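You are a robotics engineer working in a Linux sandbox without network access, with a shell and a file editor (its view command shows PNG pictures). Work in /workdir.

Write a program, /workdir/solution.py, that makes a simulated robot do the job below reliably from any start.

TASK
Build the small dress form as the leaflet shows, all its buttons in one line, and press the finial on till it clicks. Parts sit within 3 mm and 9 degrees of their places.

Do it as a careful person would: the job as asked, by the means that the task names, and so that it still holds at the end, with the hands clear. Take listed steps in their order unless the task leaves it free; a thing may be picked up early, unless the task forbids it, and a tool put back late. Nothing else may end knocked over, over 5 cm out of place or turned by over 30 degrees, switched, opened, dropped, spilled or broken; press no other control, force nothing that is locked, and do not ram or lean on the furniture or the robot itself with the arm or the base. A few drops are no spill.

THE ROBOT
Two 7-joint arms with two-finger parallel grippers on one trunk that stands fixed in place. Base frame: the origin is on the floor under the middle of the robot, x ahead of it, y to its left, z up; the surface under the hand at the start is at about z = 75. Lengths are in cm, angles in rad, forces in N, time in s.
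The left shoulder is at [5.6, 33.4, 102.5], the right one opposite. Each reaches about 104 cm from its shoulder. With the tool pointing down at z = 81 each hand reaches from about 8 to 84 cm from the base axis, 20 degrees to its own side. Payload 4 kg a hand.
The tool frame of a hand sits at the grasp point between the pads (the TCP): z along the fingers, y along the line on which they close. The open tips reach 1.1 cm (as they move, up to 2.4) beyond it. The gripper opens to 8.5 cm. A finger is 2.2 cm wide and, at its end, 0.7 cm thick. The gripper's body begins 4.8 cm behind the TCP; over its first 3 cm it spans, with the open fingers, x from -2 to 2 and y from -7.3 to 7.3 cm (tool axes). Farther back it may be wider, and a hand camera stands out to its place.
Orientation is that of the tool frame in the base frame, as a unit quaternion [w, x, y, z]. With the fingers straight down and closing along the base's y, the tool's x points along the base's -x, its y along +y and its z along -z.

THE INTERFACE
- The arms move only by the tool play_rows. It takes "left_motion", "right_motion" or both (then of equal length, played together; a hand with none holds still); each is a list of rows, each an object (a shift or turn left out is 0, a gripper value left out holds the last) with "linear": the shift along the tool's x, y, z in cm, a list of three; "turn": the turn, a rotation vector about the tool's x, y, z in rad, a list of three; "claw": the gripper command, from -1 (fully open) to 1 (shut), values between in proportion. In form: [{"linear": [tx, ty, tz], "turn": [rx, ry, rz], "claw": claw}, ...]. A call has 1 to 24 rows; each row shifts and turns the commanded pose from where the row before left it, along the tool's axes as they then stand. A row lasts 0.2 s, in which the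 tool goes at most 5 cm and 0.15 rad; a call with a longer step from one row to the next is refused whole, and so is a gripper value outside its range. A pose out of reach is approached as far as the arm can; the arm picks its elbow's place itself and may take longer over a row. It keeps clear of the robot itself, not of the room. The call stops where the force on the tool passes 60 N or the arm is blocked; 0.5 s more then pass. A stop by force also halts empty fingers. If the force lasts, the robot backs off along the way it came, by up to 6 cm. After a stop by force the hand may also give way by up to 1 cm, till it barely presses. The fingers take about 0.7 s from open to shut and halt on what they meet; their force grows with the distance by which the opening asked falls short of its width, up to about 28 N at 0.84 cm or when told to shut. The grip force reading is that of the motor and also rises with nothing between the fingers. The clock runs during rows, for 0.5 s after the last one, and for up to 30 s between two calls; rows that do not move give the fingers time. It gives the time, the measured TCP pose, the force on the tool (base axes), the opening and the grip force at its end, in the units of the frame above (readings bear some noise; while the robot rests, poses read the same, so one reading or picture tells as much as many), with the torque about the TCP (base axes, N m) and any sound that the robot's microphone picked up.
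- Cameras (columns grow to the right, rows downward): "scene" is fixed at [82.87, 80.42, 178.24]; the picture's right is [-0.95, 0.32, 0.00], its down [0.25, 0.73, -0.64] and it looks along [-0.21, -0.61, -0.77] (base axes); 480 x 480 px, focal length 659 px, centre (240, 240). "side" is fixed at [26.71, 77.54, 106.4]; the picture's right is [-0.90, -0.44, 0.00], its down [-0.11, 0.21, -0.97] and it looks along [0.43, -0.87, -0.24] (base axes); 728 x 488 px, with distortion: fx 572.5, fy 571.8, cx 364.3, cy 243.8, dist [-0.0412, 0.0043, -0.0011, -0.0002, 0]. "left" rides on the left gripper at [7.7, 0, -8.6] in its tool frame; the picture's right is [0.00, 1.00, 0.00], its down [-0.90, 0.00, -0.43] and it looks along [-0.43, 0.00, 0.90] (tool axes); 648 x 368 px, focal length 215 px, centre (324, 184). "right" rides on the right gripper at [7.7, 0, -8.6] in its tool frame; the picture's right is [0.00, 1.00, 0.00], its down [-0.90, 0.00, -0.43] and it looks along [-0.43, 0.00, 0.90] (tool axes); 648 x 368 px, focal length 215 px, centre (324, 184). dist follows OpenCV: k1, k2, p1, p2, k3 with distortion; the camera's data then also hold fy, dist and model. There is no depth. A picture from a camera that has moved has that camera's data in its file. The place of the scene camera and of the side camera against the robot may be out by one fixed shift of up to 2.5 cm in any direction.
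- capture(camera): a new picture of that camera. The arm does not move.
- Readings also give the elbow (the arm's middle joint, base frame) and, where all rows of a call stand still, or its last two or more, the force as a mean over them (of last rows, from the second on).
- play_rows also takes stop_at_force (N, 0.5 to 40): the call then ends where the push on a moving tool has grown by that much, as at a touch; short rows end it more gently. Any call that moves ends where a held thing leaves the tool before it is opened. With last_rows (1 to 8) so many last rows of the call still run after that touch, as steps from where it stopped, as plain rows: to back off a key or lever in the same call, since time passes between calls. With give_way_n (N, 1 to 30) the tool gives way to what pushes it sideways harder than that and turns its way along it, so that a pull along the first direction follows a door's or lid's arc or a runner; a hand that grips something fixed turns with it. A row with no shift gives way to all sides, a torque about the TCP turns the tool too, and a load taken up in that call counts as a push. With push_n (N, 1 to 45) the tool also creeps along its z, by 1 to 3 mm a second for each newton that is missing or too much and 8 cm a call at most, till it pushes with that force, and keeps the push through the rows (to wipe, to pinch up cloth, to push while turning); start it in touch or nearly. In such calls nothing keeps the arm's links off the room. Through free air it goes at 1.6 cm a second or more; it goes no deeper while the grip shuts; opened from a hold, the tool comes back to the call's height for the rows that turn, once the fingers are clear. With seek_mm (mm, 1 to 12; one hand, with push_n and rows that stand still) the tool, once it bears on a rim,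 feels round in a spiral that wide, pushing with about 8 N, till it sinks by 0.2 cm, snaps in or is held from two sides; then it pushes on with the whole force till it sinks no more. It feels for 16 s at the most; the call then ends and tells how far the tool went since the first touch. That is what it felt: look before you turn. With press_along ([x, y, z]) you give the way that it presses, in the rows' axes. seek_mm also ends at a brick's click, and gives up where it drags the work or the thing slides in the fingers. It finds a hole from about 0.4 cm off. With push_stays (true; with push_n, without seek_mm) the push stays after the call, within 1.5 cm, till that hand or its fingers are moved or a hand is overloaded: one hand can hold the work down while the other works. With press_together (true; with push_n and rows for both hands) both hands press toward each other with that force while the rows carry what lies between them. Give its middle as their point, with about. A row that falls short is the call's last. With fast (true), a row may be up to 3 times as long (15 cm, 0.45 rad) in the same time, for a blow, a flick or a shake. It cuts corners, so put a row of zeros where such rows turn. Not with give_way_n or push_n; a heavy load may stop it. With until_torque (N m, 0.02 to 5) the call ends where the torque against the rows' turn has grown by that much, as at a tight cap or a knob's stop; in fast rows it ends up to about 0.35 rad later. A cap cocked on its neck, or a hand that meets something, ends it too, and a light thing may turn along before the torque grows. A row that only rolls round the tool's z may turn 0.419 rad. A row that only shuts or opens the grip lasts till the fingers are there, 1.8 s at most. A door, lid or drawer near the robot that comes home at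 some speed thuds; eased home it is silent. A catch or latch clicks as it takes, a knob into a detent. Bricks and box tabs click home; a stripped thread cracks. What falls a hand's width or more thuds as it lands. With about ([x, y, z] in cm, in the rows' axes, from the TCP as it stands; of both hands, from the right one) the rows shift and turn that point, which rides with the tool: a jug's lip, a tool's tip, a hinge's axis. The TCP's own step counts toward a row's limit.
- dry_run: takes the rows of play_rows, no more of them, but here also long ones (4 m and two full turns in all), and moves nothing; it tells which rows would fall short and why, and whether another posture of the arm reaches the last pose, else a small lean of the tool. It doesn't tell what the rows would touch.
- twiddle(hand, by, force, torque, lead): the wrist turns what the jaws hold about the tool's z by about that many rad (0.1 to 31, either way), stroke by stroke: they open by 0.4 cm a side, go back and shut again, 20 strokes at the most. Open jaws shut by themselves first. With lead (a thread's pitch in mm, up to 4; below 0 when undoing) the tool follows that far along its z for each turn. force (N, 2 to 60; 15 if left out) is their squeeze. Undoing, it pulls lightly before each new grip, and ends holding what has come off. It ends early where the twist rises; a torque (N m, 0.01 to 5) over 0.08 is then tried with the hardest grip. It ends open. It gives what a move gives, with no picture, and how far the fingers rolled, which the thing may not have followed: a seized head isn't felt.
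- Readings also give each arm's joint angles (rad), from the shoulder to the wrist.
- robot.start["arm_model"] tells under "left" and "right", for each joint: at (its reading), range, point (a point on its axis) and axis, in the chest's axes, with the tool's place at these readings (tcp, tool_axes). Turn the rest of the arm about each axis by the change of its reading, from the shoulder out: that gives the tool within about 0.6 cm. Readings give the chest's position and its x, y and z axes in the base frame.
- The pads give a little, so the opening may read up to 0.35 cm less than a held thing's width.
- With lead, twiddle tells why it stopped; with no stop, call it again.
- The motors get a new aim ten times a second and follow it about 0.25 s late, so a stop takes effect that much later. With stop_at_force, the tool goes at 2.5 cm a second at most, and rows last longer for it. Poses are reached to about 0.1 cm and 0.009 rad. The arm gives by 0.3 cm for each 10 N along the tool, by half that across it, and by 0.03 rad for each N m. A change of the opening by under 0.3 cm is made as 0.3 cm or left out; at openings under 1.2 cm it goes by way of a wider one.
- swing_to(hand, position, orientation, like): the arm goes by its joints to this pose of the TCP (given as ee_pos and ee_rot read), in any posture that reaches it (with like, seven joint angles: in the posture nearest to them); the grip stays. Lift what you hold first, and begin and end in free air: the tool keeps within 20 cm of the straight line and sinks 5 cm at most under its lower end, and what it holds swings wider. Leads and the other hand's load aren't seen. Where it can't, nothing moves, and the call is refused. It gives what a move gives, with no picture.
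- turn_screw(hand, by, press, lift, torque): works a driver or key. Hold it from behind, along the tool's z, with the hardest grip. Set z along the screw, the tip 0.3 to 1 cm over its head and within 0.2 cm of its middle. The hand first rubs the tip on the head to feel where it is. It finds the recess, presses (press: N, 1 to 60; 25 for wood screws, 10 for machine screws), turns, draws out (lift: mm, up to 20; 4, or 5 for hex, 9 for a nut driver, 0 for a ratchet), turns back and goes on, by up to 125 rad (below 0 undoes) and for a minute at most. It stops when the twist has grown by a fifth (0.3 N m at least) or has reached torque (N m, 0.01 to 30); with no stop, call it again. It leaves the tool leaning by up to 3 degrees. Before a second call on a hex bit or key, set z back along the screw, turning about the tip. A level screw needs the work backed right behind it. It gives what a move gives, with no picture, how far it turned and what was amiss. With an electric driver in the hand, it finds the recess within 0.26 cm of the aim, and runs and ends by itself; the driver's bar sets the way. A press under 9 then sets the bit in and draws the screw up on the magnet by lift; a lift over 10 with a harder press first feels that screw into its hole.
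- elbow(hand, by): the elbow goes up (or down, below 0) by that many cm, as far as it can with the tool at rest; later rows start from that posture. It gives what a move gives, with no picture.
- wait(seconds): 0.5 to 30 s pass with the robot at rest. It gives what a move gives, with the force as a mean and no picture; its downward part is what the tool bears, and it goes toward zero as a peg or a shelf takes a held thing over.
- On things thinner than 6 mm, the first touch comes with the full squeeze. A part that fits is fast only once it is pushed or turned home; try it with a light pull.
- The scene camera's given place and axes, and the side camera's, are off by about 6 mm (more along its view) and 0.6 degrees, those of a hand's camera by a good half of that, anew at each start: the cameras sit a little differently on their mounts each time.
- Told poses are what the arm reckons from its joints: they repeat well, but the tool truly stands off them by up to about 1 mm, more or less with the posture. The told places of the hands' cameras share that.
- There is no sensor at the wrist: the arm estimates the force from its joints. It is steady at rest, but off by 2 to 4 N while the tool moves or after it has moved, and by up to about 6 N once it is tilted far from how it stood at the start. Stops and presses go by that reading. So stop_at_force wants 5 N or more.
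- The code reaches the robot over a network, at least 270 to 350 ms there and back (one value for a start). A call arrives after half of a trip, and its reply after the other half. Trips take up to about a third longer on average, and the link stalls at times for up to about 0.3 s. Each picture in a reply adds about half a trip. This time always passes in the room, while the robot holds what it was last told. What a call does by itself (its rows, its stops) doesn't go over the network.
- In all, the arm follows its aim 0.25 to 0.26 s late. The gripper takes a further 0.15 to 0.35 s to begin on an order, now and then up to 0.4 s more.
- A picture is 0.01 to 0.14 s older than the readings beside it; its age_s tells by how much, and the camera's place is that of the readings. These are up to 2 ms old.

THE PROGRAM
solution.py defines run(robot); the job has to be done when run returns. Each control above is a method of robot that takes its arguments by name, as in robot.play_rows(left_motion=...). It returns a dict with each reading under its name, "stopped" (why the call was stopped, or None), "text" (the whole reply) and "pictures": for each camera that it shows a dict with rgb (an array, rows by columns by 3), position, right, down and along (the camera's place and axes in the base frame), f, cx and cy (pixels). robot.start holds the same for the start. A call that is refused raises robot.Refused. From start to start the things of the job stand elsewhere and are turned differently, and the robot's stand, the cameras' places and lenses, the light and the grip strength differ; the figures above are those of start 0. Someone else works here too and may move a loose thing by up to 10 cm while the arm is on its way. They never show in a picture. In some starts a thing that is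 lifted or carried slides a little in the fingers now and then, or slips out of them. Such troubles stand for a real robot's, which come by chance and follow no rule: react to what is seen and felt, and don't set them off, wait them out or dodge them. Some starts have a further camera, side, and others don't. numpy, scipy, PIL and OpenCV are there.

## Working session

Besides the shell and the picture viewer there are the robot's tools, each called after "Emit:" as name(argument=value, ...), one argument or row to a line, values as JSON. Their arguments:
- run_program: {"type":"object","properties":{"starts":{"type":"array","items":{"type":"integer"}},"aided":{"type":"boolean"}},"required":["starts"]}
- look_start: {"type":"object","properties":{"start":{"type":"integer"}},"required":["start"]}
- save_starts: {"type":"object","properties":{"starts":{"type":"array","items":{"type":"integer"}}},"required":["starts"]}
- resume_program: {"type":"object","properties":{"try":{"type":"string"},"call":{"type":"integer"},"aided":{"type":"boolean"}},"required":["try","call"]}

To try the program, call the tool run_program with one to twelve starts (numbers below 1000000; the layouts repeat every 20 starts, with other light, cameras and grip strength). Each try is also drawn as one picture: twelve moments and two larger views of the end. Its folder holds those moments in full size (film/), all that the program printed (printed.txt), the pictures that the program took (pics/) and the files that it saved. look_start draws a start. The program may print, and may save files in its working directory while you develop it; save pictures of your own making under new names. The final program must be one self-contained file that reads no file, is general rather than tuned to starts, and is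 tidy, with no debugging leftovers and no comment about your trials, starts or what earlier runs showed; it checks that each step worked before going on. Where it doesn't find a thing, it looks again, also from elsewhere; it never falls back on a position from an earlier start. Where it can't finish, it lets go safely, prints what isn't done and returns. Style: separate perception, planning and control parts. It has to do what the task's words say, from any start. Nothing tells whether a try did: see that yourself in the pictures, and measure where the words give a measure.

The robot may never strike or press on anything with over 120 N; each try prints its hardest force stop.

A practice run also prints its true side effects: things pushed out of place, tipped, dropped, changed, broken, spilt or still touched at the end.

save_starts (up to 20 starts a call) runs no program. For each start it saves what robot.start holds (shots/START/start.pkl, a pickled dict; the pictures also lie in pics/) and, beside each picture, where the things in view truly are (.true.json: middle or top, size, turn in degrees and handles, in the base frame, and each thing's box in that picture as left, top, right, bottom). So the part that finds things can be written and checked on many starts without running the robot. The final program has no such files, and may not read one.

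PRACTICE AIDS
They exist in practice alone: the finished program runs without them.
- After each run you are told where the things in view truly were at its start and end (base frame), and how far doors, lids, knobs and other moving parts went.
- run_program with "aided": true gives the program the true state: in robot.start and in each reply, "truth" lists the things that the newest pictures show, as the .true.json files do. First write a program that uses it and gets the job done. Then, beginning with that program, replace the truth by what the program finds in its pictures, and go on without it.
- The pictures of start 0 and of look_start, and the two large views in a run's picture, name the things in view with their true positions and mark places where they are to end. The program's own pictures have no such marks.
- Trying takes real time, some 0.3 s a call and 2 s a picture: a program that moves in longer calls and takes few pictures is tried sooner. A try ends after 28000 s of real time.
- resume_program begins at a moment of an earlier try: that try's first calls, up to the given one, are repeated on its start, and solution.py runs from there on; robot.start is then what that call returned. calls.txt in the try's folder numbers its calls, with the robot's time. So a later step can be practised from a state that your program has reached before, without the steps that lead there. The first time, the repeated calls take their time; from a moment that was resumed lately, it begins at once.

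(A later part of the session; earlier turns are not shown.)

Emit:
run_program(
  starts=[304,305,306,307,308,309,310,311,312,313,314,315],
  aided=false,
)

```text
start 304: the program ran to its end; ended at 2579 s after 1173 calls; force stops 0; side effects: none; picture: runs/037_start304/film.png
truly, at the start (base frame, cm): dress form foot middle [71.7, -7.2, 87.2], turned 40.0 degrees; turned column middle [48.4, -1.4, 76.6], turned -47.0 degrees; hip disc middle [62.5, -21.5, 75.4], turned 107.0 degrees; blue slice middle [60.0, 26.8, 75.8], turned -85.0 degrees; yellow slice middle [57.4, -46.9, 75.8], turned -27.0 degrees; green slice middle [49.6, 10.4, 75.8], turned -74.0 degrees; pink slice middle [76.3, 26.3, 75.8], turned -57.0 degrees; purple slice middle [49.6, -11.2, 75.8], turned 111.0 degrees; orange slice middle [68.9, 10.7, 75.8], turned -34.0 degrees; teal slice middle [51.3, -36.2, 75.8], turned 143.0 degrees; red slice middle [50.0, 27.4, 75.8], turned 27.0 degrees; cream shoulder slice middle [57.9, 7.0, 76.0], turned -80.0 degrees; neck piece middle [77.7, 8.9, 75.7], turned 9.0 degrees; neck ring middle [71.9, -36.9, 75.4], turned -109.0 degrees; top finial middle [57.9, -14.9, 76.3], turned 102.0 degrees
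truly, at the end (base frame, cm): dress form foot middle [71.8, -7.4, 87.2], turned 38.0 degrees; turned column middle [71.8, -7.4, 78.6], turned -50.0 degrees; hip disc middle [71.7, -7.3, 80.6], turned 108.0 degrees; blue slice middle [71.8, -7.4, 81.9], turned 36.0 degrees; yellow slice middle [71.8, -7.4, 83.5], turned 38.0 degrees; green slice middle [71.8, -7.4, 85.1], turned 38.0 degrees; pink slice middle [71.8, -7.4, 86.7], turned 38.0 degrees; purple slice middle [72.0, -7.6, 88.2], turned 38.0 degrees; orange slice middle [72.2, -7.9, 89.8], turned 38.0 degrees; teal slice middle [72.2, -7.9, 91.4], turned 38.0 degrees; red slice middle [71.9, -7.5, 93.0], turned 38.0 degrees; cream shoulder slice middle [71.8, -7.4, 94.9], turned 38.0 degrees; neck piece middle [71.9, -7.4, 96.6], turned 9.0 degrees; neck ring middle [71.8, -7.3, 97.8], turned -167.0 degrees; top finial middle [71.8, -7.4, 99.8], turned 102.0 degrees
Setback: the yellow slice is not where it should be.
Setback: the finial has shifted in the fingers.
Done: the form is built and the finial has clicked.

start 305: the program ran to its end; ended at 1994 s after 914 calls; force stops 0; side effects: none; picture: runs/037_start305/film.png
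truly, at the start (base frame, cm): dress form foot middle [65.9, 8.6, 87.2], turned -100.0 degrees; turned column middle [62.1, -6.4, 76.6], turned -28.0 degrees; hip disc middle [59.8, -15.5, 75.4], turned 136.0 degrees; blue slice middle [52.3, 31.1, 75.8], turned 51.0 degrees; yellow slice middle [55.2, -42.7, 75.8], turned 96.0 degrees; green slice middle [51.0, 13.8, 75.8], turned -123.0 degrees; pink slice middle [65.8, 38.9, 75.8], turned 28.0 degrees; purple slice middle [51.9, -6.0, 75.8], turned -27.0 degrees; orange slice middle [64.5, 28.7, 75.8], turned -127.0 degrees; teal slice middle [55.3, -25.0, 75.8], turned 168.0 degrees; red slice middle [76.1, 38.1, 75.8], turned 117.0 degrees; cream shoulder slice middle [77.3, 17.9, 76.0], turned -100.0 degrees; neck piece middle [76.9, -1.1, 75.7], turned 25.0 degrees; neck ring middle [73.1, -30.7, 75.4], turned -128.0 degrees; top finial middle [51.1, -33.2, 76.3], turned -162.0 degrees; book middle [77.3, -15.7, 78.9], turned -96.0 degrees
truly, at the end (base frame, cm): dress form foot middle [65.9, 8.7, 87.2], turned -101.0 degrees; turned column middle [66.0, 8.7, 78.6], turned -30.0 degrees; hip disc middle [66.0, 8.6, 80.6], turned 164.0 degrees; blue slice middle [65.9, 8.7, 81.9], turned 79.0 degrees; yellow slice middle [65.9, 8.7, 83.5], turned 79.0 degrees; green slice middle [65.9, 8.7, 85.1], turned 79.0 degrees; pink slice middle [65.9, 8.7, 86.7], turned 78.0 degrees; purple slice middle [66.2, 8.7, 88.2], turned 79.0 degrees; orange slice middle [66.5, 8.6, 89.8], turned 79.0 degrees; teal slice middle [66.5, 8.6, 91.4], turned 79.0 degrees; red slice middle [66.1, 8.6, 93.0], turned 79.0 degrees; cream shoulder slice middle [65.9, 8.7, 94.9], turned 78.0 degrees; neck piece middle [66.0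, 8.7, 96.6], turned 25.0 degrees; neck ring middle [66.0, 8.7, 97.8], turned -100.0 degrees; top finial middle [65.9, 8.7, 99.8], turned -134.0 degrees
Setback: the left arm fell short: stopped in row 11 (left hand): the held thing left the tool; the commanded pose is now the measured one.
Setback: the shoulder slice is not where it should be.
Done: the form is built and the finial has clicked.

start 306: the program ran to its end; ended at 2062 s after 904 calls; force stops 0; side effects: none; picture: runs/037_start306/film.png
truly, at the start (base frame, cm): dress form foot middle [71.8, -9.6, 87.2], turned -89.0 degrees; turned column middle [60.8, -4.9, 76.6], turned -19.0 degrees; hip disc middle [69.1, 2.3, 75.4], turned 61.0 degrees; blue slice middle [65.8, 28.5, 75.8], turned -89.0 degrees; yellow slice middle [75.5, -38.6, 75.8], turned -6.0 degrees; green slice middle [57.2, 9.2, 75.8], turned -85.0 degrees; pink slice middle [75.8, 28.3, 75.8], turned 50.0 degrees; purple slice middle [65.4, -34.6, 75.8], turned 69.0 degrees; orange slice middle [80.9, 4.1, 75.8], turned -158.0 degrees; teal slice middle [64.2, -23.3, 75.8], turned 43.0 degrees; red slice middle [54.3, 24.1, 75.8], turned 174.0 degrees; cream shoulder slice middle [70.4, 12.7, 76.0], turned 124.0 degrees; neck piece middle [83.6, 11.3, 75.7], turned 93.0 degrees; neck ring middle [54.0, -30.4, 75.4], turned -35.0 degrees; top finial middle [54.1, -38.6, 76.3], turned 73.0 degrees
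truly, at the end (base frame, cm): dress form foot middle [71.9, -9.7, 87.2], turned -89.0 degrees; turned column middle [71.9, -9.8, 78.6], turned -17.0 degrees; hip disc middle [72.0, -9.7, 80.6], turned 90.0 degrees; blue slice middle [71.9, -9.7, 81.9], turned -89.0 degrees; yellow slice middle [71.9, -9.6, 83.5], turned -88.0 degrees; green slice middle [71.9, -9.7, 85.1], turned -89.0 degrees; pink slice middle [71.9, -9.7, 86.7], turned -89.0 degrees; purple slice middle [71.6, -9.6, 88.2], turned -89.0 degrees; orange slice middle [71.3, -9.6, 89.8], turned -89.0 degrees; teal slice middle [71.3, -9.6, 91.4], turned -89.0 degrees; red slice middle [71.7, -9.6, 93.0], turned -89.0 degrees; cream shoulder slice middle [71.9, -9.6, 94.9], turned -89.0 degrees; neck piece middle [72.0, -9.7, 96.6], turned 92.0 degrees; neck ring middle [71.9, -9.7, 97.8], turned -36.0 degrees; top finial middle [71.9, -9.7, 99.8], turned 73.0 degrees
Setback: the teal slice is not where it should be.
Done: the form is built and the finial has clicked.

start 307: the program ran to its end; ended at 1706 s after 727 calls; force stops 0; side effects: none; picture: runs/037_start307/film.png
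truly, at the start (base frame, cm): dress form foot middle [51.8, -0.4, 87.2], turned 172.0 degrees; turned column middle [73.1, -32.7, 76.6], turned 5.0 degrees; hip disc middle [62.5, -15.9, 75.4], turned 108.0 degrees; blue slice middle [58.4, 24.7, 75.8], turned -3.0 degrees; yellow slice middle [53.0, -45.5, 75.8], turned -161.0 degrees; green slice middle [49.2, 12.1, 75.8], turned 25.0 degrees; pink slice middle [68.2, 32.9, 75.8], turned 72.0 degrees; purple slice middle [63.9, -2.5, 75.8], turned -106.0 degrees; orange slice middle [74.3, 8.1, 75.8], turned 137.0 degrees; teal slice middle [59.7, -27.3, 75.8], turned -174.0 degrees; red slice middle [53.3, 34.0, 75.8], turned -92.0 degrees; cream shoulder slice middle [63.1, 14.5, 76.0], turned 14.0 degrees; neck piece middle [73.3, -1.4, 75.7], turned 131.0 degrees; neck ring middle [51.9, -20.4, 75.4], turned 160.0 degrees; top finial middle [49.6, -32.9, 76.3], turned -153.0 degrees; book middle [77.3, -20.7, 78.9], turned -96.0 degrees
truly, at the end (base frame, cm): dress form foot middle [51.9, -0.4, 87.2], turned 173.0 degrees; turned column middle [51.9, -0.4, 78.6], turned -53.0 degrees; hip disc middle [51.9, -0.4, 80.6], turned 108.0 degrees; blue slice middle [51.9, -0.4, 81.9], turned -7.0 degrees; yellow slice middle [51.9, -0.4, 83.5], turned -7.0 degrees; green slice middle [51.9, -0.4, 85.1], turned -7.0 degrees; pink slice middle [51.9, -0.4, 86.7], turned -7.0 degrees; purple slice middle [51.8, -0.7, 88.2], turned -8.0 degrees; orange slice middle [51.8, -1.0, 89.8], turned -7.0 degrees; teal slice middle [51.8, -1.0, 91.4], turned -7.0 degrees; red slice middle [51.8, -0.6, 93.0], turned -8.0 degrees; cream shoulder slice middle [51.9, -0.4, 94.9], turned -7.0 degrees; neck piece middle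 [51.9, -0.5, 96.6], turned 131.0 degrees; neck ring middle [51.9, -0.5, 97.8], turned 161.0 degrees; top finial middle [51.9, -0.4, 99.8], turned -152.0 degrees
Done: the form is built and the finial has clicked.

start 308: the program ran to its end; ended at 1513 s after 657 calls; force stops 0; side effects: none; picture: runs/037_start308/film.png
truly, at the start (base frame, cm): dress form foot middle [68.6, 7.0, 87.2], turned -91.0 degrees; turned column middle [62.6, -32.9, 76.6], turned -23.0 degrees; hip disc middle [55.7, 12.6, 75.4], turned -135.0 degrees; blue slice middle [65.2, 31.9, 75.8], turned 78.0 degrees; yellow slice middle [57.9, -17.9, 75.8], turned 130.0 degrees; green slice middle [53.1, 26.3, 75.8], turned -31.0 degrees; pink slice middle [77.1, 36.6, 75.8], turned -115.0 degrees; purple slice middle [58.0, -5.3, 75.8], turned -51.0 degrees; orange slice middle [77.3, 22.1, 75.8], turned 100.0 degrees; teal slice middle [58.8, -44.3, 75.8], turned 122.0 degrees; red slice middle [55.1, 38.5, 75.8], turned -21.0 degrees; cream shoulder slice middle [65.6, 16.9, 76.0], turned 179.0 degrees; neck piece middle [81.5, -1.0, 75.7], turned -21.0 degrees; neck ring middle [61.1, -26.5, 75.4], turned -4.0 degrees; top finial middle [72.9, -26.5, 76.3], turned 164.0 degrees
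truly, at the end (base frame, cm): dress form foot middle [68.6, 6.9, 87.2], turned -91.0 degrees; turned column middle [68.7, 7.0, 78.6], turned -23.0 degrees; hip disc middle [68.7, 6.9, 80.6], turned -136.0 degrees; blue slice middle [68.7, 6.9, 81.9], turned 90.0 degrees; yellow slice middle [68.6, 6.9, 83.5], turned 90.0 degrees; green slice middle [68.6, 6.9, 85.1], turned 90.0 degrees; pink slice middle [68.6, 6.9, 86.7], turned 89.0 degrees; purple slice middle [68.9, 6.9, 88.2], turned 89.0 degrees; orange slice middle [69.2, 7.0, 89.8], turned 90.0 degrees; teal slice middle [69.2, 6.9, 91.4], turned 90.0 degrees; red slice middle [68.9, 6.9, 93.0], turned 89.0 degrees; cream shoulder slice middle [68.7, 7.0, 94.9], turned 90.0 degrees; neck piece middle [68.6, 6.9, 96.6], turned -21.0 degrees; neck ring middle [68.7, 6.9, 97.8], turned -3.0 degrees; top finial middle [68.6, 6.9, 99.8], turned -167.0 degrees
Done: the form is built and the finial has clicked.

start 309: the program ran to its end; ended at 1712 s after 766 calls; force stops 0; side effects: none; picture: runs/037_start309/film.png
truly, at the start (base frame, cm): dress form foot middle [64.7, 0.8, 87.2], turned -94.0 degrees; turned column middle [73.9, 11.6, 76.6], turned 60.0 degrees; hip disc middle [52.9, -6.4, 75.4], turned 2.0 degrees; blue slice middle [64.1, 33.1, 75.8], turned -116.0 degrees; yellow slice middle [57.1, -41.7, 75.8], turned 23.0 degrees; green slice middle [48.6, 3.9, 75.8], turned -129.0 degrees; pink slice middle [66.5, 21.1, 75.8], turned 106.0 degrees; purple slice middle [54.7, -14.9, 75.8], turned -117.0 degrees; orange slice middle [48.1, 16.3, 75.8], turned 45.0 degrees; teal slice middle [50.1, -27.4, 75.8], turned -168.0 degrees; red slice middle [48.3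, 29.7, 75.8], turned -164.0 degrees; cream shoulder slice middle [63.7, 11.2, 76.0], turned 174.0 degrees; neck piece middle [58.0, 18.4, 75.7], turned -17.0 degrees; neck ring middle [70.2, -38.1, 75.4], turned 27.0 degrees; top finial middle [62.1, -31.7, 76.3], turned 79.0 degrees; book middle [77.3, -20.7, 78.9], turned -96.0 degrees
truly, at the end (base frame, cm): dress form foot middle [64.7, 0.8, 87.2], turned -94.0 degrees; turned column middle [64.8, 0.8, 78.6], turned 60.0 degrees; hip disc middle [64.8, 0.9, 80.6], turned 3.0 degrees; blue slice middle [64.7, 0.8, 81.9], turned 85.0 degrees; yellow slice middle [64.8, 0.9, 83.5], turned 86.0 degrees; green slice middle [64.8, 0.9, 85.1], turned 86.0 degrees; pink slice middle [64.7, 0.8, 86.7], turned 86.0 degrees; purple slice middle [65.1, 0.8, 88.2], turned 86.0 degrees; orange slice middle [65.3, 0.8, 89.8], turned 86.0 degrees; teal slice middle [65.3, 0.8, 91.4], turned 86.0 degrees; red slice middle [65.0, 0.9, 93.0], turned 86.0 degrees; cream shoulder slice middle [64.8, 0.9, 94.9], turned 86.0 degrees; neck piece middle [64.8, 0.8, 96.6], turned -22.0 degrees; neck ring middle [64.8, 0.9, 97.8], turned 85.0 degrees; top finial middle [64.7, 0.8, 99.8], turned 78.0 degrees
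Setback: the neck piece is not where it should be.
Done: the form is built and the finial has clicked.

start 310: the program ran to its end; ended at 2087 s after 932 calls; force stops 0; side effects: none; picture: runs/037_start310/film.png
truly, at the start (base frame, cm): dress form foot middle [66.8, 12.1, 87.2], turned 156.0 degrees; turned column middle [80.6, 1.1, 76.6], turned -80.0 degrees; hip disc middle [49.5, 18.4, 75.4], turned 121.0 degrees; blue slice middle [58.7, 39.9, 75.8], turned -84.0 degrees; yellow slice middle [48.8, -8.8, 75.8], turned -74.0 degrees; green slice middle [49.8, 26.8, 75.8], turned 5.0 degrees; pink slice middle [67.8, 37.8, 75.8], turned -111.0 degrees; purple slice middle [59.2, -17.0, 75.8], turned -94.0 degrees; orange slice middle [66.4, 25.7, 75.8], turned -87.0 degrees; teal slice middle [49.8, 4.8, 75.8], turned -83.0 degrees; red slice middle [49.9, 39.9, 75.8], turned -88.0 degrees; cream shoulder slice middle [59.1, 26.1, 76.0], turned -95.0 degrees; neck piece middle [75.3, 24.3, 75.7], turned -10.0 degrees; neck ring middle [51.7, -25.0, 75.4], turned -47.0 degrees; top finial middle [67.6, -24.1, 76.3], turned 54.0 degrees
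truly, at the end (base frame, cm): dress form foot middle [66.8, 12.2, 87.2], turned 156.0 degrees; turned column middle [66.9, 12.2, 78.6], turned -78.0 degrees; hip disc middle [66.8, 12.2, 80.6], turned 119.0 degrees; blue slice middle [66.9, 12.1, 81.9], turned -24.0 degrees; yellow slice middle [66.8, 12.2, 83.5], turned -24.0 degrees; green slice middle [66.8, 12.2, 85.1], turned -24.0 degrees; pink slice middle [66.8, 12.2, 86.7], turned -24.0 degrees; purple slice middle [66.7, 11.9, 88.2], turned -25.0 degrees; orange slice middle [66.6, 11.6, 89.8], turned -24.0 degrees; teal slice middle [66.6, 11.6, 91.4], turned -24.0 degrees; red slice middle [66.8, 12.0, 93.0], turned -23.0 degrees; cream shoulder slice middle [66.9, 12.2, 94.9], turned -24.0 degrees; neck piece middle [66.9, 12.2, 96.6], turned -9.0 degrees; neck ring middle [66.9, 12.2, 97.8], turned -47.0 degrees; top finial middle [66.8, 12.2, 99.8], turned 55.0 degrees
Done: the form is built and the finial has clicked.

start 311: the program ran to its end; ended at 1563 s after 700 calls; force stops 0; side effects: none; picture: runs/037_start311/film.png
truly, at the start (base frame, cm): dress form foot middle [67.6, 10.1, 87.2], turned 175.0 degrees; turned column middle [45.9, -10.4, 76.6], turned -159.0 degrees; hip disc middle [46.1, 8.7, 75.4], turned 82.0 degrees; blue slice middle [55.4, 32.1, 75.8], turned 55.0 degrees; yellow slice middle [43.0, -39.7, 75.8], turned -41.0 degrees; green slice middle [43.6, 18.5, 75.8], turned -169.0 degrees; pink slice middle [65.3, 24.6, 75.8], turned 175.0 degrees; purple slice middle [48.4, -2.5, 75.8], turned -44.0 degrees; orange slice middle [68.0, -3.8, 75.8], turned 89.0 degrees; teal slice middle [64.1, -35.6, 75.8], turned -78.0 degrees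; red slice middle [43.1, 31.8, 75.8], turned 78.0 degrees; cream shoulder slice middle [56.7, 20.4, 76.0], turned -81.0 degrees; neck piece middle [73.5, 36.1, 75.7], turned -115.0 degrees; neck ring middle [56.2, 5.6, 75.4], turned -44.0 degrees; top finial middle [57.8, -14.4, 76.3], turned -179.0 degrees; book middle [72.3, -20.7, 78.9], turned -96.0 degrees
truly, at the end (base frame, cm): dress form foot middle [67.6, 10.2, 87.2], turned 175.0 degrees; turned column middle [67.7, 10.1, 78.6], turned -159.0 degrees; hip disc middle [67.7, 10.2, 80.6], turned 82.0 degrees; blue slice middle [67.7, 10.2, 81.9], turned -6.0 degrees; yellow slice middle [67.6, 10.1, 83.5], turned -6.0 degrees; green slice middle [67.6, 10.1, 85.1], turned -6.0 degrees; pink slice middle [67.7, 10.1, 86.7], turned -5.0 degrees; purple slice middle [67.6, 9.9, 88.2], turned -6.0 degrees; orange slice middle [67.5, 9.6, 89.8], turned -6.0 degrees; teal slice middle [67.6, 9.6, 91.4], turned -5.0 degrees; red slice middle [67.6, 10.0, 93.0], turned -5.0 degrees; cream shoulder slice middle [67.7, 10.1, 94.9], turned -5.0 degrees; neck piece middle [67.6, 10.2, 96.6], turned -116.0 degrees; neck ring middle [67.7, 10.2, 97.8], turned -44.0 degrees; top finial middle [67.6, 10.2, 99.8], turned -178.0 degrees
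Done: the form is built and the finial has clicked.

start 312: the program ran to its end; ended at 2020 s after 882 calls; force stops 0; side effects: none; picture: runs/037_start312/film.png
truly, at the start (base frame, cm): dress form foot middle [67.1, -7.5, 87.2], turned -71.0 degrees; turned column middle [53.2, 2.5, 76.6], turned 114.0 degrees; hip disc middle [50.2, -8.3, 75.4], turned 174.0 degrees; blue slice middle [68.4, 25.3, 75.8], turned -100.0 degrees; yellow slice middle [49.3, -26.1, 75.8], turned -75.0 degrees; green slice middle [49.2, 11.2, 75.8], turned -89.0 degrees; pink slice middle [76.9, 22.9, 75.8], turned -4.0 degrees; purple slice middle [59.8, -43.4, 75.8], turned 82.0 degrees; orange slice middle [72.9, 13.9, 75.8], turned 95.0 degrees; teal slice middle [59.9, -32.7, 75.8], turned 96.0 degrees; red slice middle [51.1, 26.1, 75.8], turned -117.0 degrees; cream shoulder slice middle [63.3, 7.9, 76.0], turned 57.0 degrees; neck piece middle [52.4, -16.5, 75.7], turned 156.0 degrees; neck ring middle [67.0, -35.4, 75.4], turned 177.0 degrees; top finial middle [60.3, -19.6, 76.3], turned -61.0 degrees; dress form leaflet middle [91.9, 11.5, 88.3], turned -90.0 degrees
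truly, at the end (base frame, cm): dress form foot middle [67.1, -7.6, 87.2], turned -71.0 degrees; turned column middle [67.1, -7.7, 78.6], turned 86.0 degrees; hip disc middle [67.2, -7.6, 80.6], turned 175.0 degrees; blue slice middle [67.1, -7.6, 81.9], turned -71.0 degrees; yellow slice middle [67.1, -7.6, 83.5], turned -71.0 degrees; green slice middle [67.1, -7.6, 85.1], turned -71.0 degrees; pink slice middle [67.1, -7.6, 86.7], turned -71.0 degrees; purple slice middle [66.9, -7.7, 88.2], turned -70.0 degrees; orange slice middle [66.6, -7.8, 89.8], turned -70.0 degrees; teal slice middle [66.6, -7.8, 91.4], turned -71.0 degrees; red slice middle [67.0, -7.7, 93.0], turned -71.0 degrees; cream shoulder slice middle [67.1, -7.6, 94.9], turned -71.0 degrees; neck piece middle [67.1, -7.6, 96.6], turned 155.0 degrees; neck ring middle [67.2, -7.6, 97.8], turned 176.0 degrees; top finial middle [67.1, -7.6, 99.8], turned -52.0 degrees
Setback: the pink slice has slipped out.
Setback: the teal slice is not where it should be.
Done: the form is built and the finial has clicked.

start 313: the program ran to its end; ended at 2388 s after 1034 calls; force stops 0; side effects: none; picture: runs/037_start313/film.png
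truly, at the start (base frame, cm): dress form foot middle [64.1, -3.3, 87.2], turned 167.0 degrees; turned column middle [48.6, -39.0, 76.6], turned -40.0 degrees; hip disc middle [51.7, -3.6, 75.4], turned -120.0 degrees; blue slice middle [57.7, 30.0, 75.8], turned 144.0 degrees; yellow slice middle [40.8, -27.7, 75.8], turned 148.0 degrees; green slice middle [44.2, 6.5, 75.8], turned -91.0 degrees; pink slice middle [70.2, 28.1, 75.8], turned -18.0 degrees; purple slice middle [48.1, -13.9, 75.8], turned -110.0 degrees; orange slice middle [61.0, 14.7, 75.8], turned 68.0 degrees; teal slice middle [57.4, -19.5, 75.8], turned -98.0 degrees; red slice middle [45.2, 24.0, 75.8], turned -108.0 degrees; cream shoulder slice middle [70.6, 15.1, 76.0], turned 75.0 degrees; neck piece middle [67.7, -14.9, 75.7], turned -179.0 degrees; neck ring middle [67.1, -40.1, 75.4], turned -83.0 degrees; top finial middle [72.0, -37.4, 76.3], turned -131.0 degrees; book middle [72.3, -25.7, 78.9], turned -96.0 degrees
truly, at the end (base frame, cm): dress form foot middle [64.1, -3.3, 87.2], turned 167.0 degrees; turned column middle [64.2, -3.2, 78.6], turned -41.0 degrees; hip disc middle [64.1, -3.3, 80.6], turned -120.0 degrees; blue slice middle [64.2, -3.3, 81.9], turned -14.0 degrees; yellow slice middle [64.2, -3.3, 83.5], turned -14.0 degrees; green slice middle [64.2, -3.3, 85.1], turned -14.0 degrees; pink slice middle [64.1, -3.2, 86.7], turned -14.0 degrees; purple slice middle [64.1, -3.5, 88.2], turned -14.0 degrees; orange slice middle [64.0, -3.8, 89.8], turned -15.0 degrees; teal slice middle [64.0, -3.8, 91.4], turned -13.0 degrees; red slice middle [64.1, -3.4, 93.0], turned -14.0 degrees; cream shoulder slice middle [64.1, -3.3, 94.9], turned -14.0 degrees;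 neck piece middle [64.1, -3.4, 96.6], turned -122.0 degrees; neck ring middle [64.2, -3.3, 97.8], turned -83.0 degrees; top finial middle [64.1, -3.3, 99.8], turned -74.0 degrees
Done: the form is built and the finial has clicked.

start 314: the program ran to its end; ended at 1497 s after 661 calls; force stops 0; side effects: none; picture: runs/037_start314/film.png
truly, at the start (base frame, cm): dress form foot middle [69.8, 3.7, 87.2], turned -93.0 degrees; turned column middle [71.5, -31.0, 76.6], turned -160.0 degrees; hip disc middle [52.1, 0.7, 75.4], turned -24.0 degrees; blue slice middle [65.0, 27.6, 75.8], turned -94.0 degrees; yellow slice middle [62.7, -28.5, 75.8], turned -61.0 degrees; green slice middle [55.5, 24.2, 75.8], turned -35.0 degrees; pink slice middle [81.7, 11.8, 75.8], turned -114.0 degrees; purple slice middle [59.8, 14.9, 75.8], turned 8.0 degrees; orange slice middle [76.3, 25.9, 75.8], turned -32.0 degrees; teal slice middle [56.4, -15.9, 75.8], turned 71.0 degrees; red slice middle [53.2, 37.9, 75.8], turned 111.0 degrees; cream shoulder slice middle [65.7, -11.0, 76.0], turned 83.0 degrees; neck piece middle [58.9, 3.2, 75.7], turned 161.0 degrees; neck ring middle [57.8, -43.3, 75.4], turned 60.0 degrees; top finial middle [58.2, -8.1, 76.3], turned -86.0 degrees; book middle [82.3, -15.7, 78.9], turned -96.0 degrees
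truly, at the end (base frame, cm): dress form foot middle [69.8, 3.7, 87.2], turned -93.0 degrees; turned column middle [69.9, 3.7, 78.6], turned -165.0 degrees; hip disc middle [69.9, 3.7, 80.6], turned -25.0 degrees; blue slice middle [69.8, 3.7, 81.9], turned 87.0 degrees; yellow slice middle [69.8, 3.8, 83.5], turned 87.0 degrees; green slice middle [69.8, 3.8, 85.1], turned 87.0 degrees; pink slice middle [69.8, 3.7, 86.7], turned 86.0 degrees; purple slice middle [70.1, 3.7, 88.2], turned 87.0 degrees; orange slice middle [70.4, 3.7, 89.8], turned 86.0 degrees; teal slice middle [70.4, 3.7, 91.4], turned 87.0 degrees; red slice middle [70.0, 3.7, 93.0], turned 86.0 degrees; cream shoulder slice middle [69.8, 3.7, 94.9], turned 87.0 degrees; neck piece middle [69.9, 3.7, 96.6], turned 160.0 degrees; neck ring middle [69.9, 3.7, 97.8], turned 61.0 degrees; top finial middle [69.8, 3.7, 99.8], turned -86.0 degrees
Done: the form is built and the finial has clicked.

start 315: the program ran to its end; ended at 1719 s after 756 calls; force stops 0; side effects: none; picture: runs/037_start315/film.png
truly, at the start (base frame, cm): dress form foot middle [57.9, 0.1, 87.2], turned 180.0 degrees; turned column middle [52.9, -44.9, 76.6], turned 48.0 degrees; hip disc middle [43.5, 6.3, 75.4], turned -45.0 degrees; blue slice middle [54.6, 30.6, 75.8], turned -83.0 degrees; yellow slice middle [44.2, -27.3, 75.8], turned -94.0 degrees; green slice middle [47.5, 14.8, 75.8], turned -10.0 degrees; pink slice middle [69.7, 22.9, 75.8], turned 40.0 degrees; purple slice middle [69.8, -8.3, 75.8], turned -169.0 degrees; orange slice middle [68.5, 13.7, 75.8], turned 19.0 degrees; teal slice middle [50.8, -16.2, 75.8], turned 151.0 degrees; red slice middle [43.8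, 24.7, 75.8], turned 3.0 degrees; cream shoulder slice middle [59.2, 18.0, 76.0], turned 77.0 degrees; neck piece middle [71.3, -1.7, 75.7], turned 10.0 degrees; neck ring middle [52.5, -27.3, 75.4], turned 169.0 degrees; top finial middle [46.5, -42.3, 76.3], turned -112.0 degrees; book middle [72.3, -20.7, 78.9], turned -96.0 degrees
truly, at the end (base frame, cm): dress form foot middle [57.9, 0.1, 87.2], turned 179.0 degrees; turned column middle [57.9, 0.2, 78.6], turned 48.0 degrees; hip disc middle [58.0, 0.1, 80.6], turned -45.0 degrees; blue slice middle [58.0, 0.2, 81.9], turned 0.0 degrees; yellow slice middle [58.0, 0.1, 83.5], turned -2.0 degrees; green slice middle [58.0, 0.1, 85.1], turned -1.0 degrees; pink slice middle [57.9, 0.2, 86.7], turned -1.0 degrees; purple slice middle [57.9, -0.1, 88.2], turned 0.0 degrees; orange slice middle [58.0, -0.5, 89.8], turned -1.0 degrees; teal slice middle [58.0, -0.4, 91.4], turned -1.0 degrees; red slice middle [58.0, -0.1, 93.0], turned -1.0 degrees; cream shoulder slice middle [58.0, 0.2, 94.9], turned -1.0 degrees; neck piece middle [58.0, 0.1, 96.6], turned 10.0 degrees; neck ring middle [58.0, 0.2, 97.8], turned 169.0 degrees; top finial middle [57.9, 0.1, 99.8], turned -110.0 degrees
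Done: the form is built and the finial has clicked.
```

View /workdir/runs/037_start305/film.png

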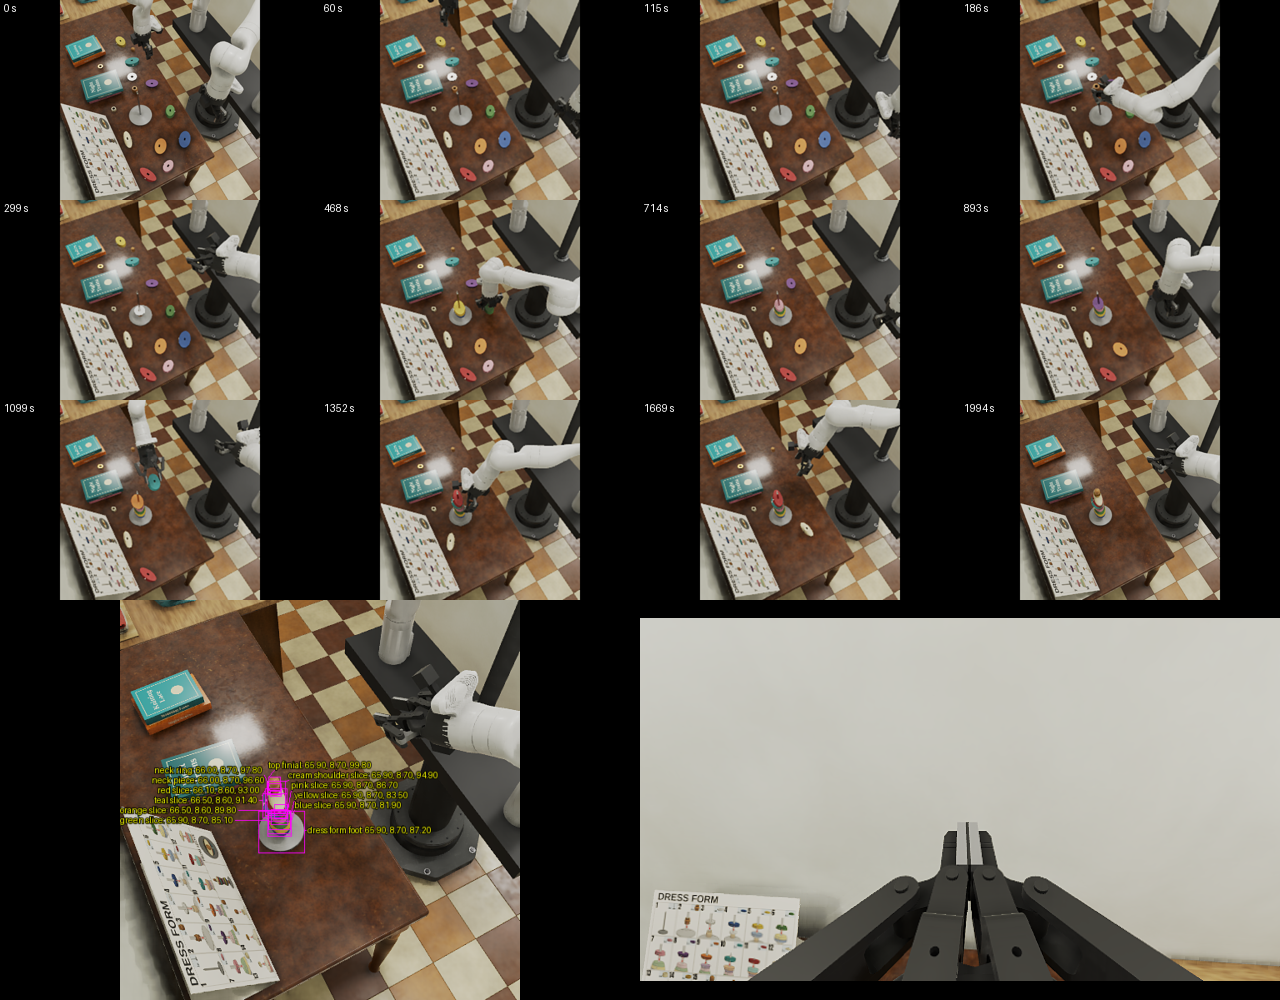

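View /workdir/runs/037_start304/film.png

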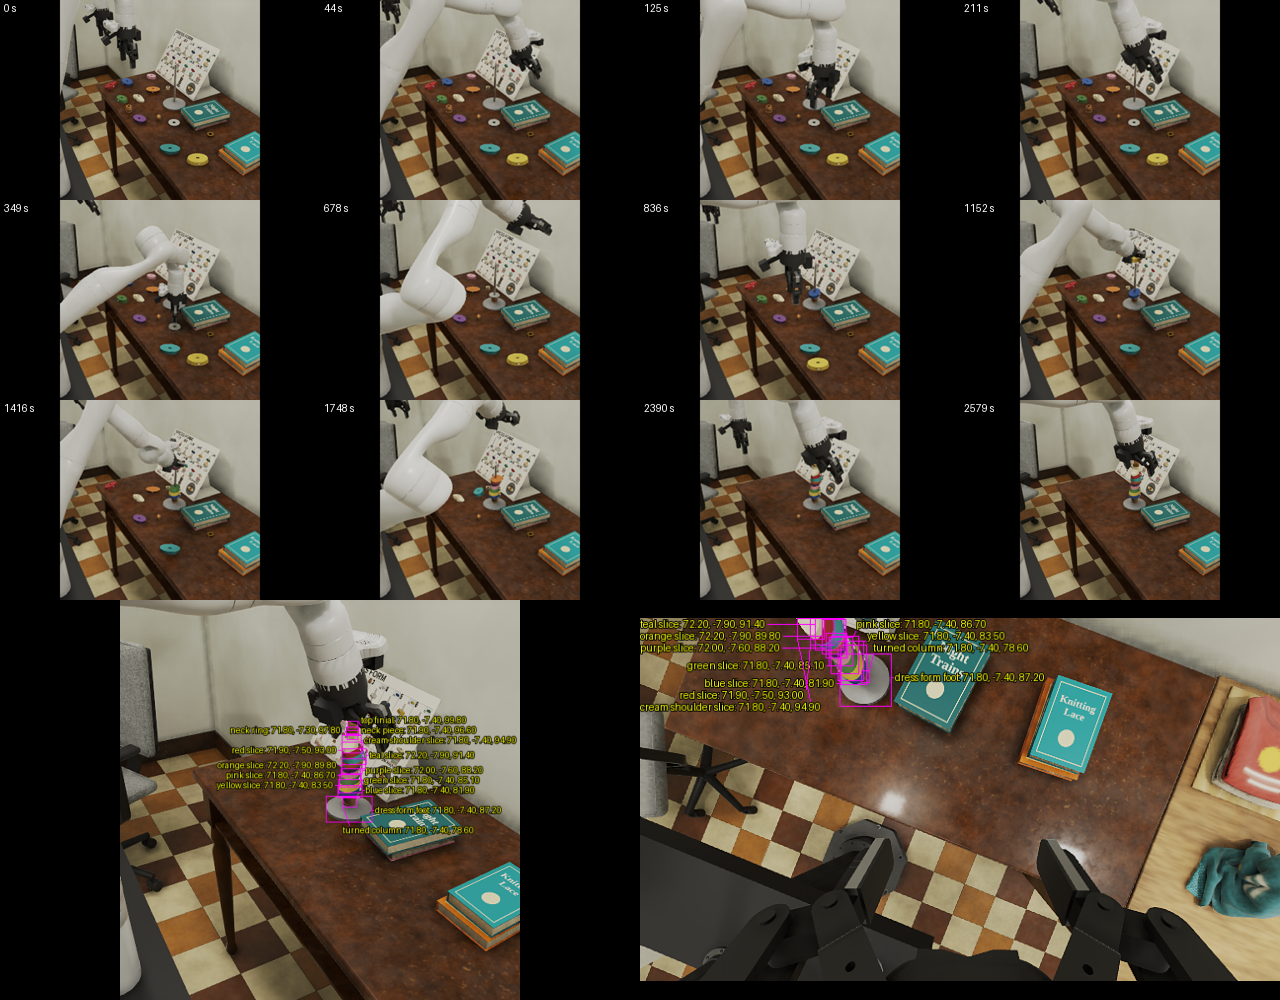

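```bash
cd /workdir && cp solution.py final_v2.py && cmp solution.py runs/037_start315/solution.py && echo same
```

```text
same
```

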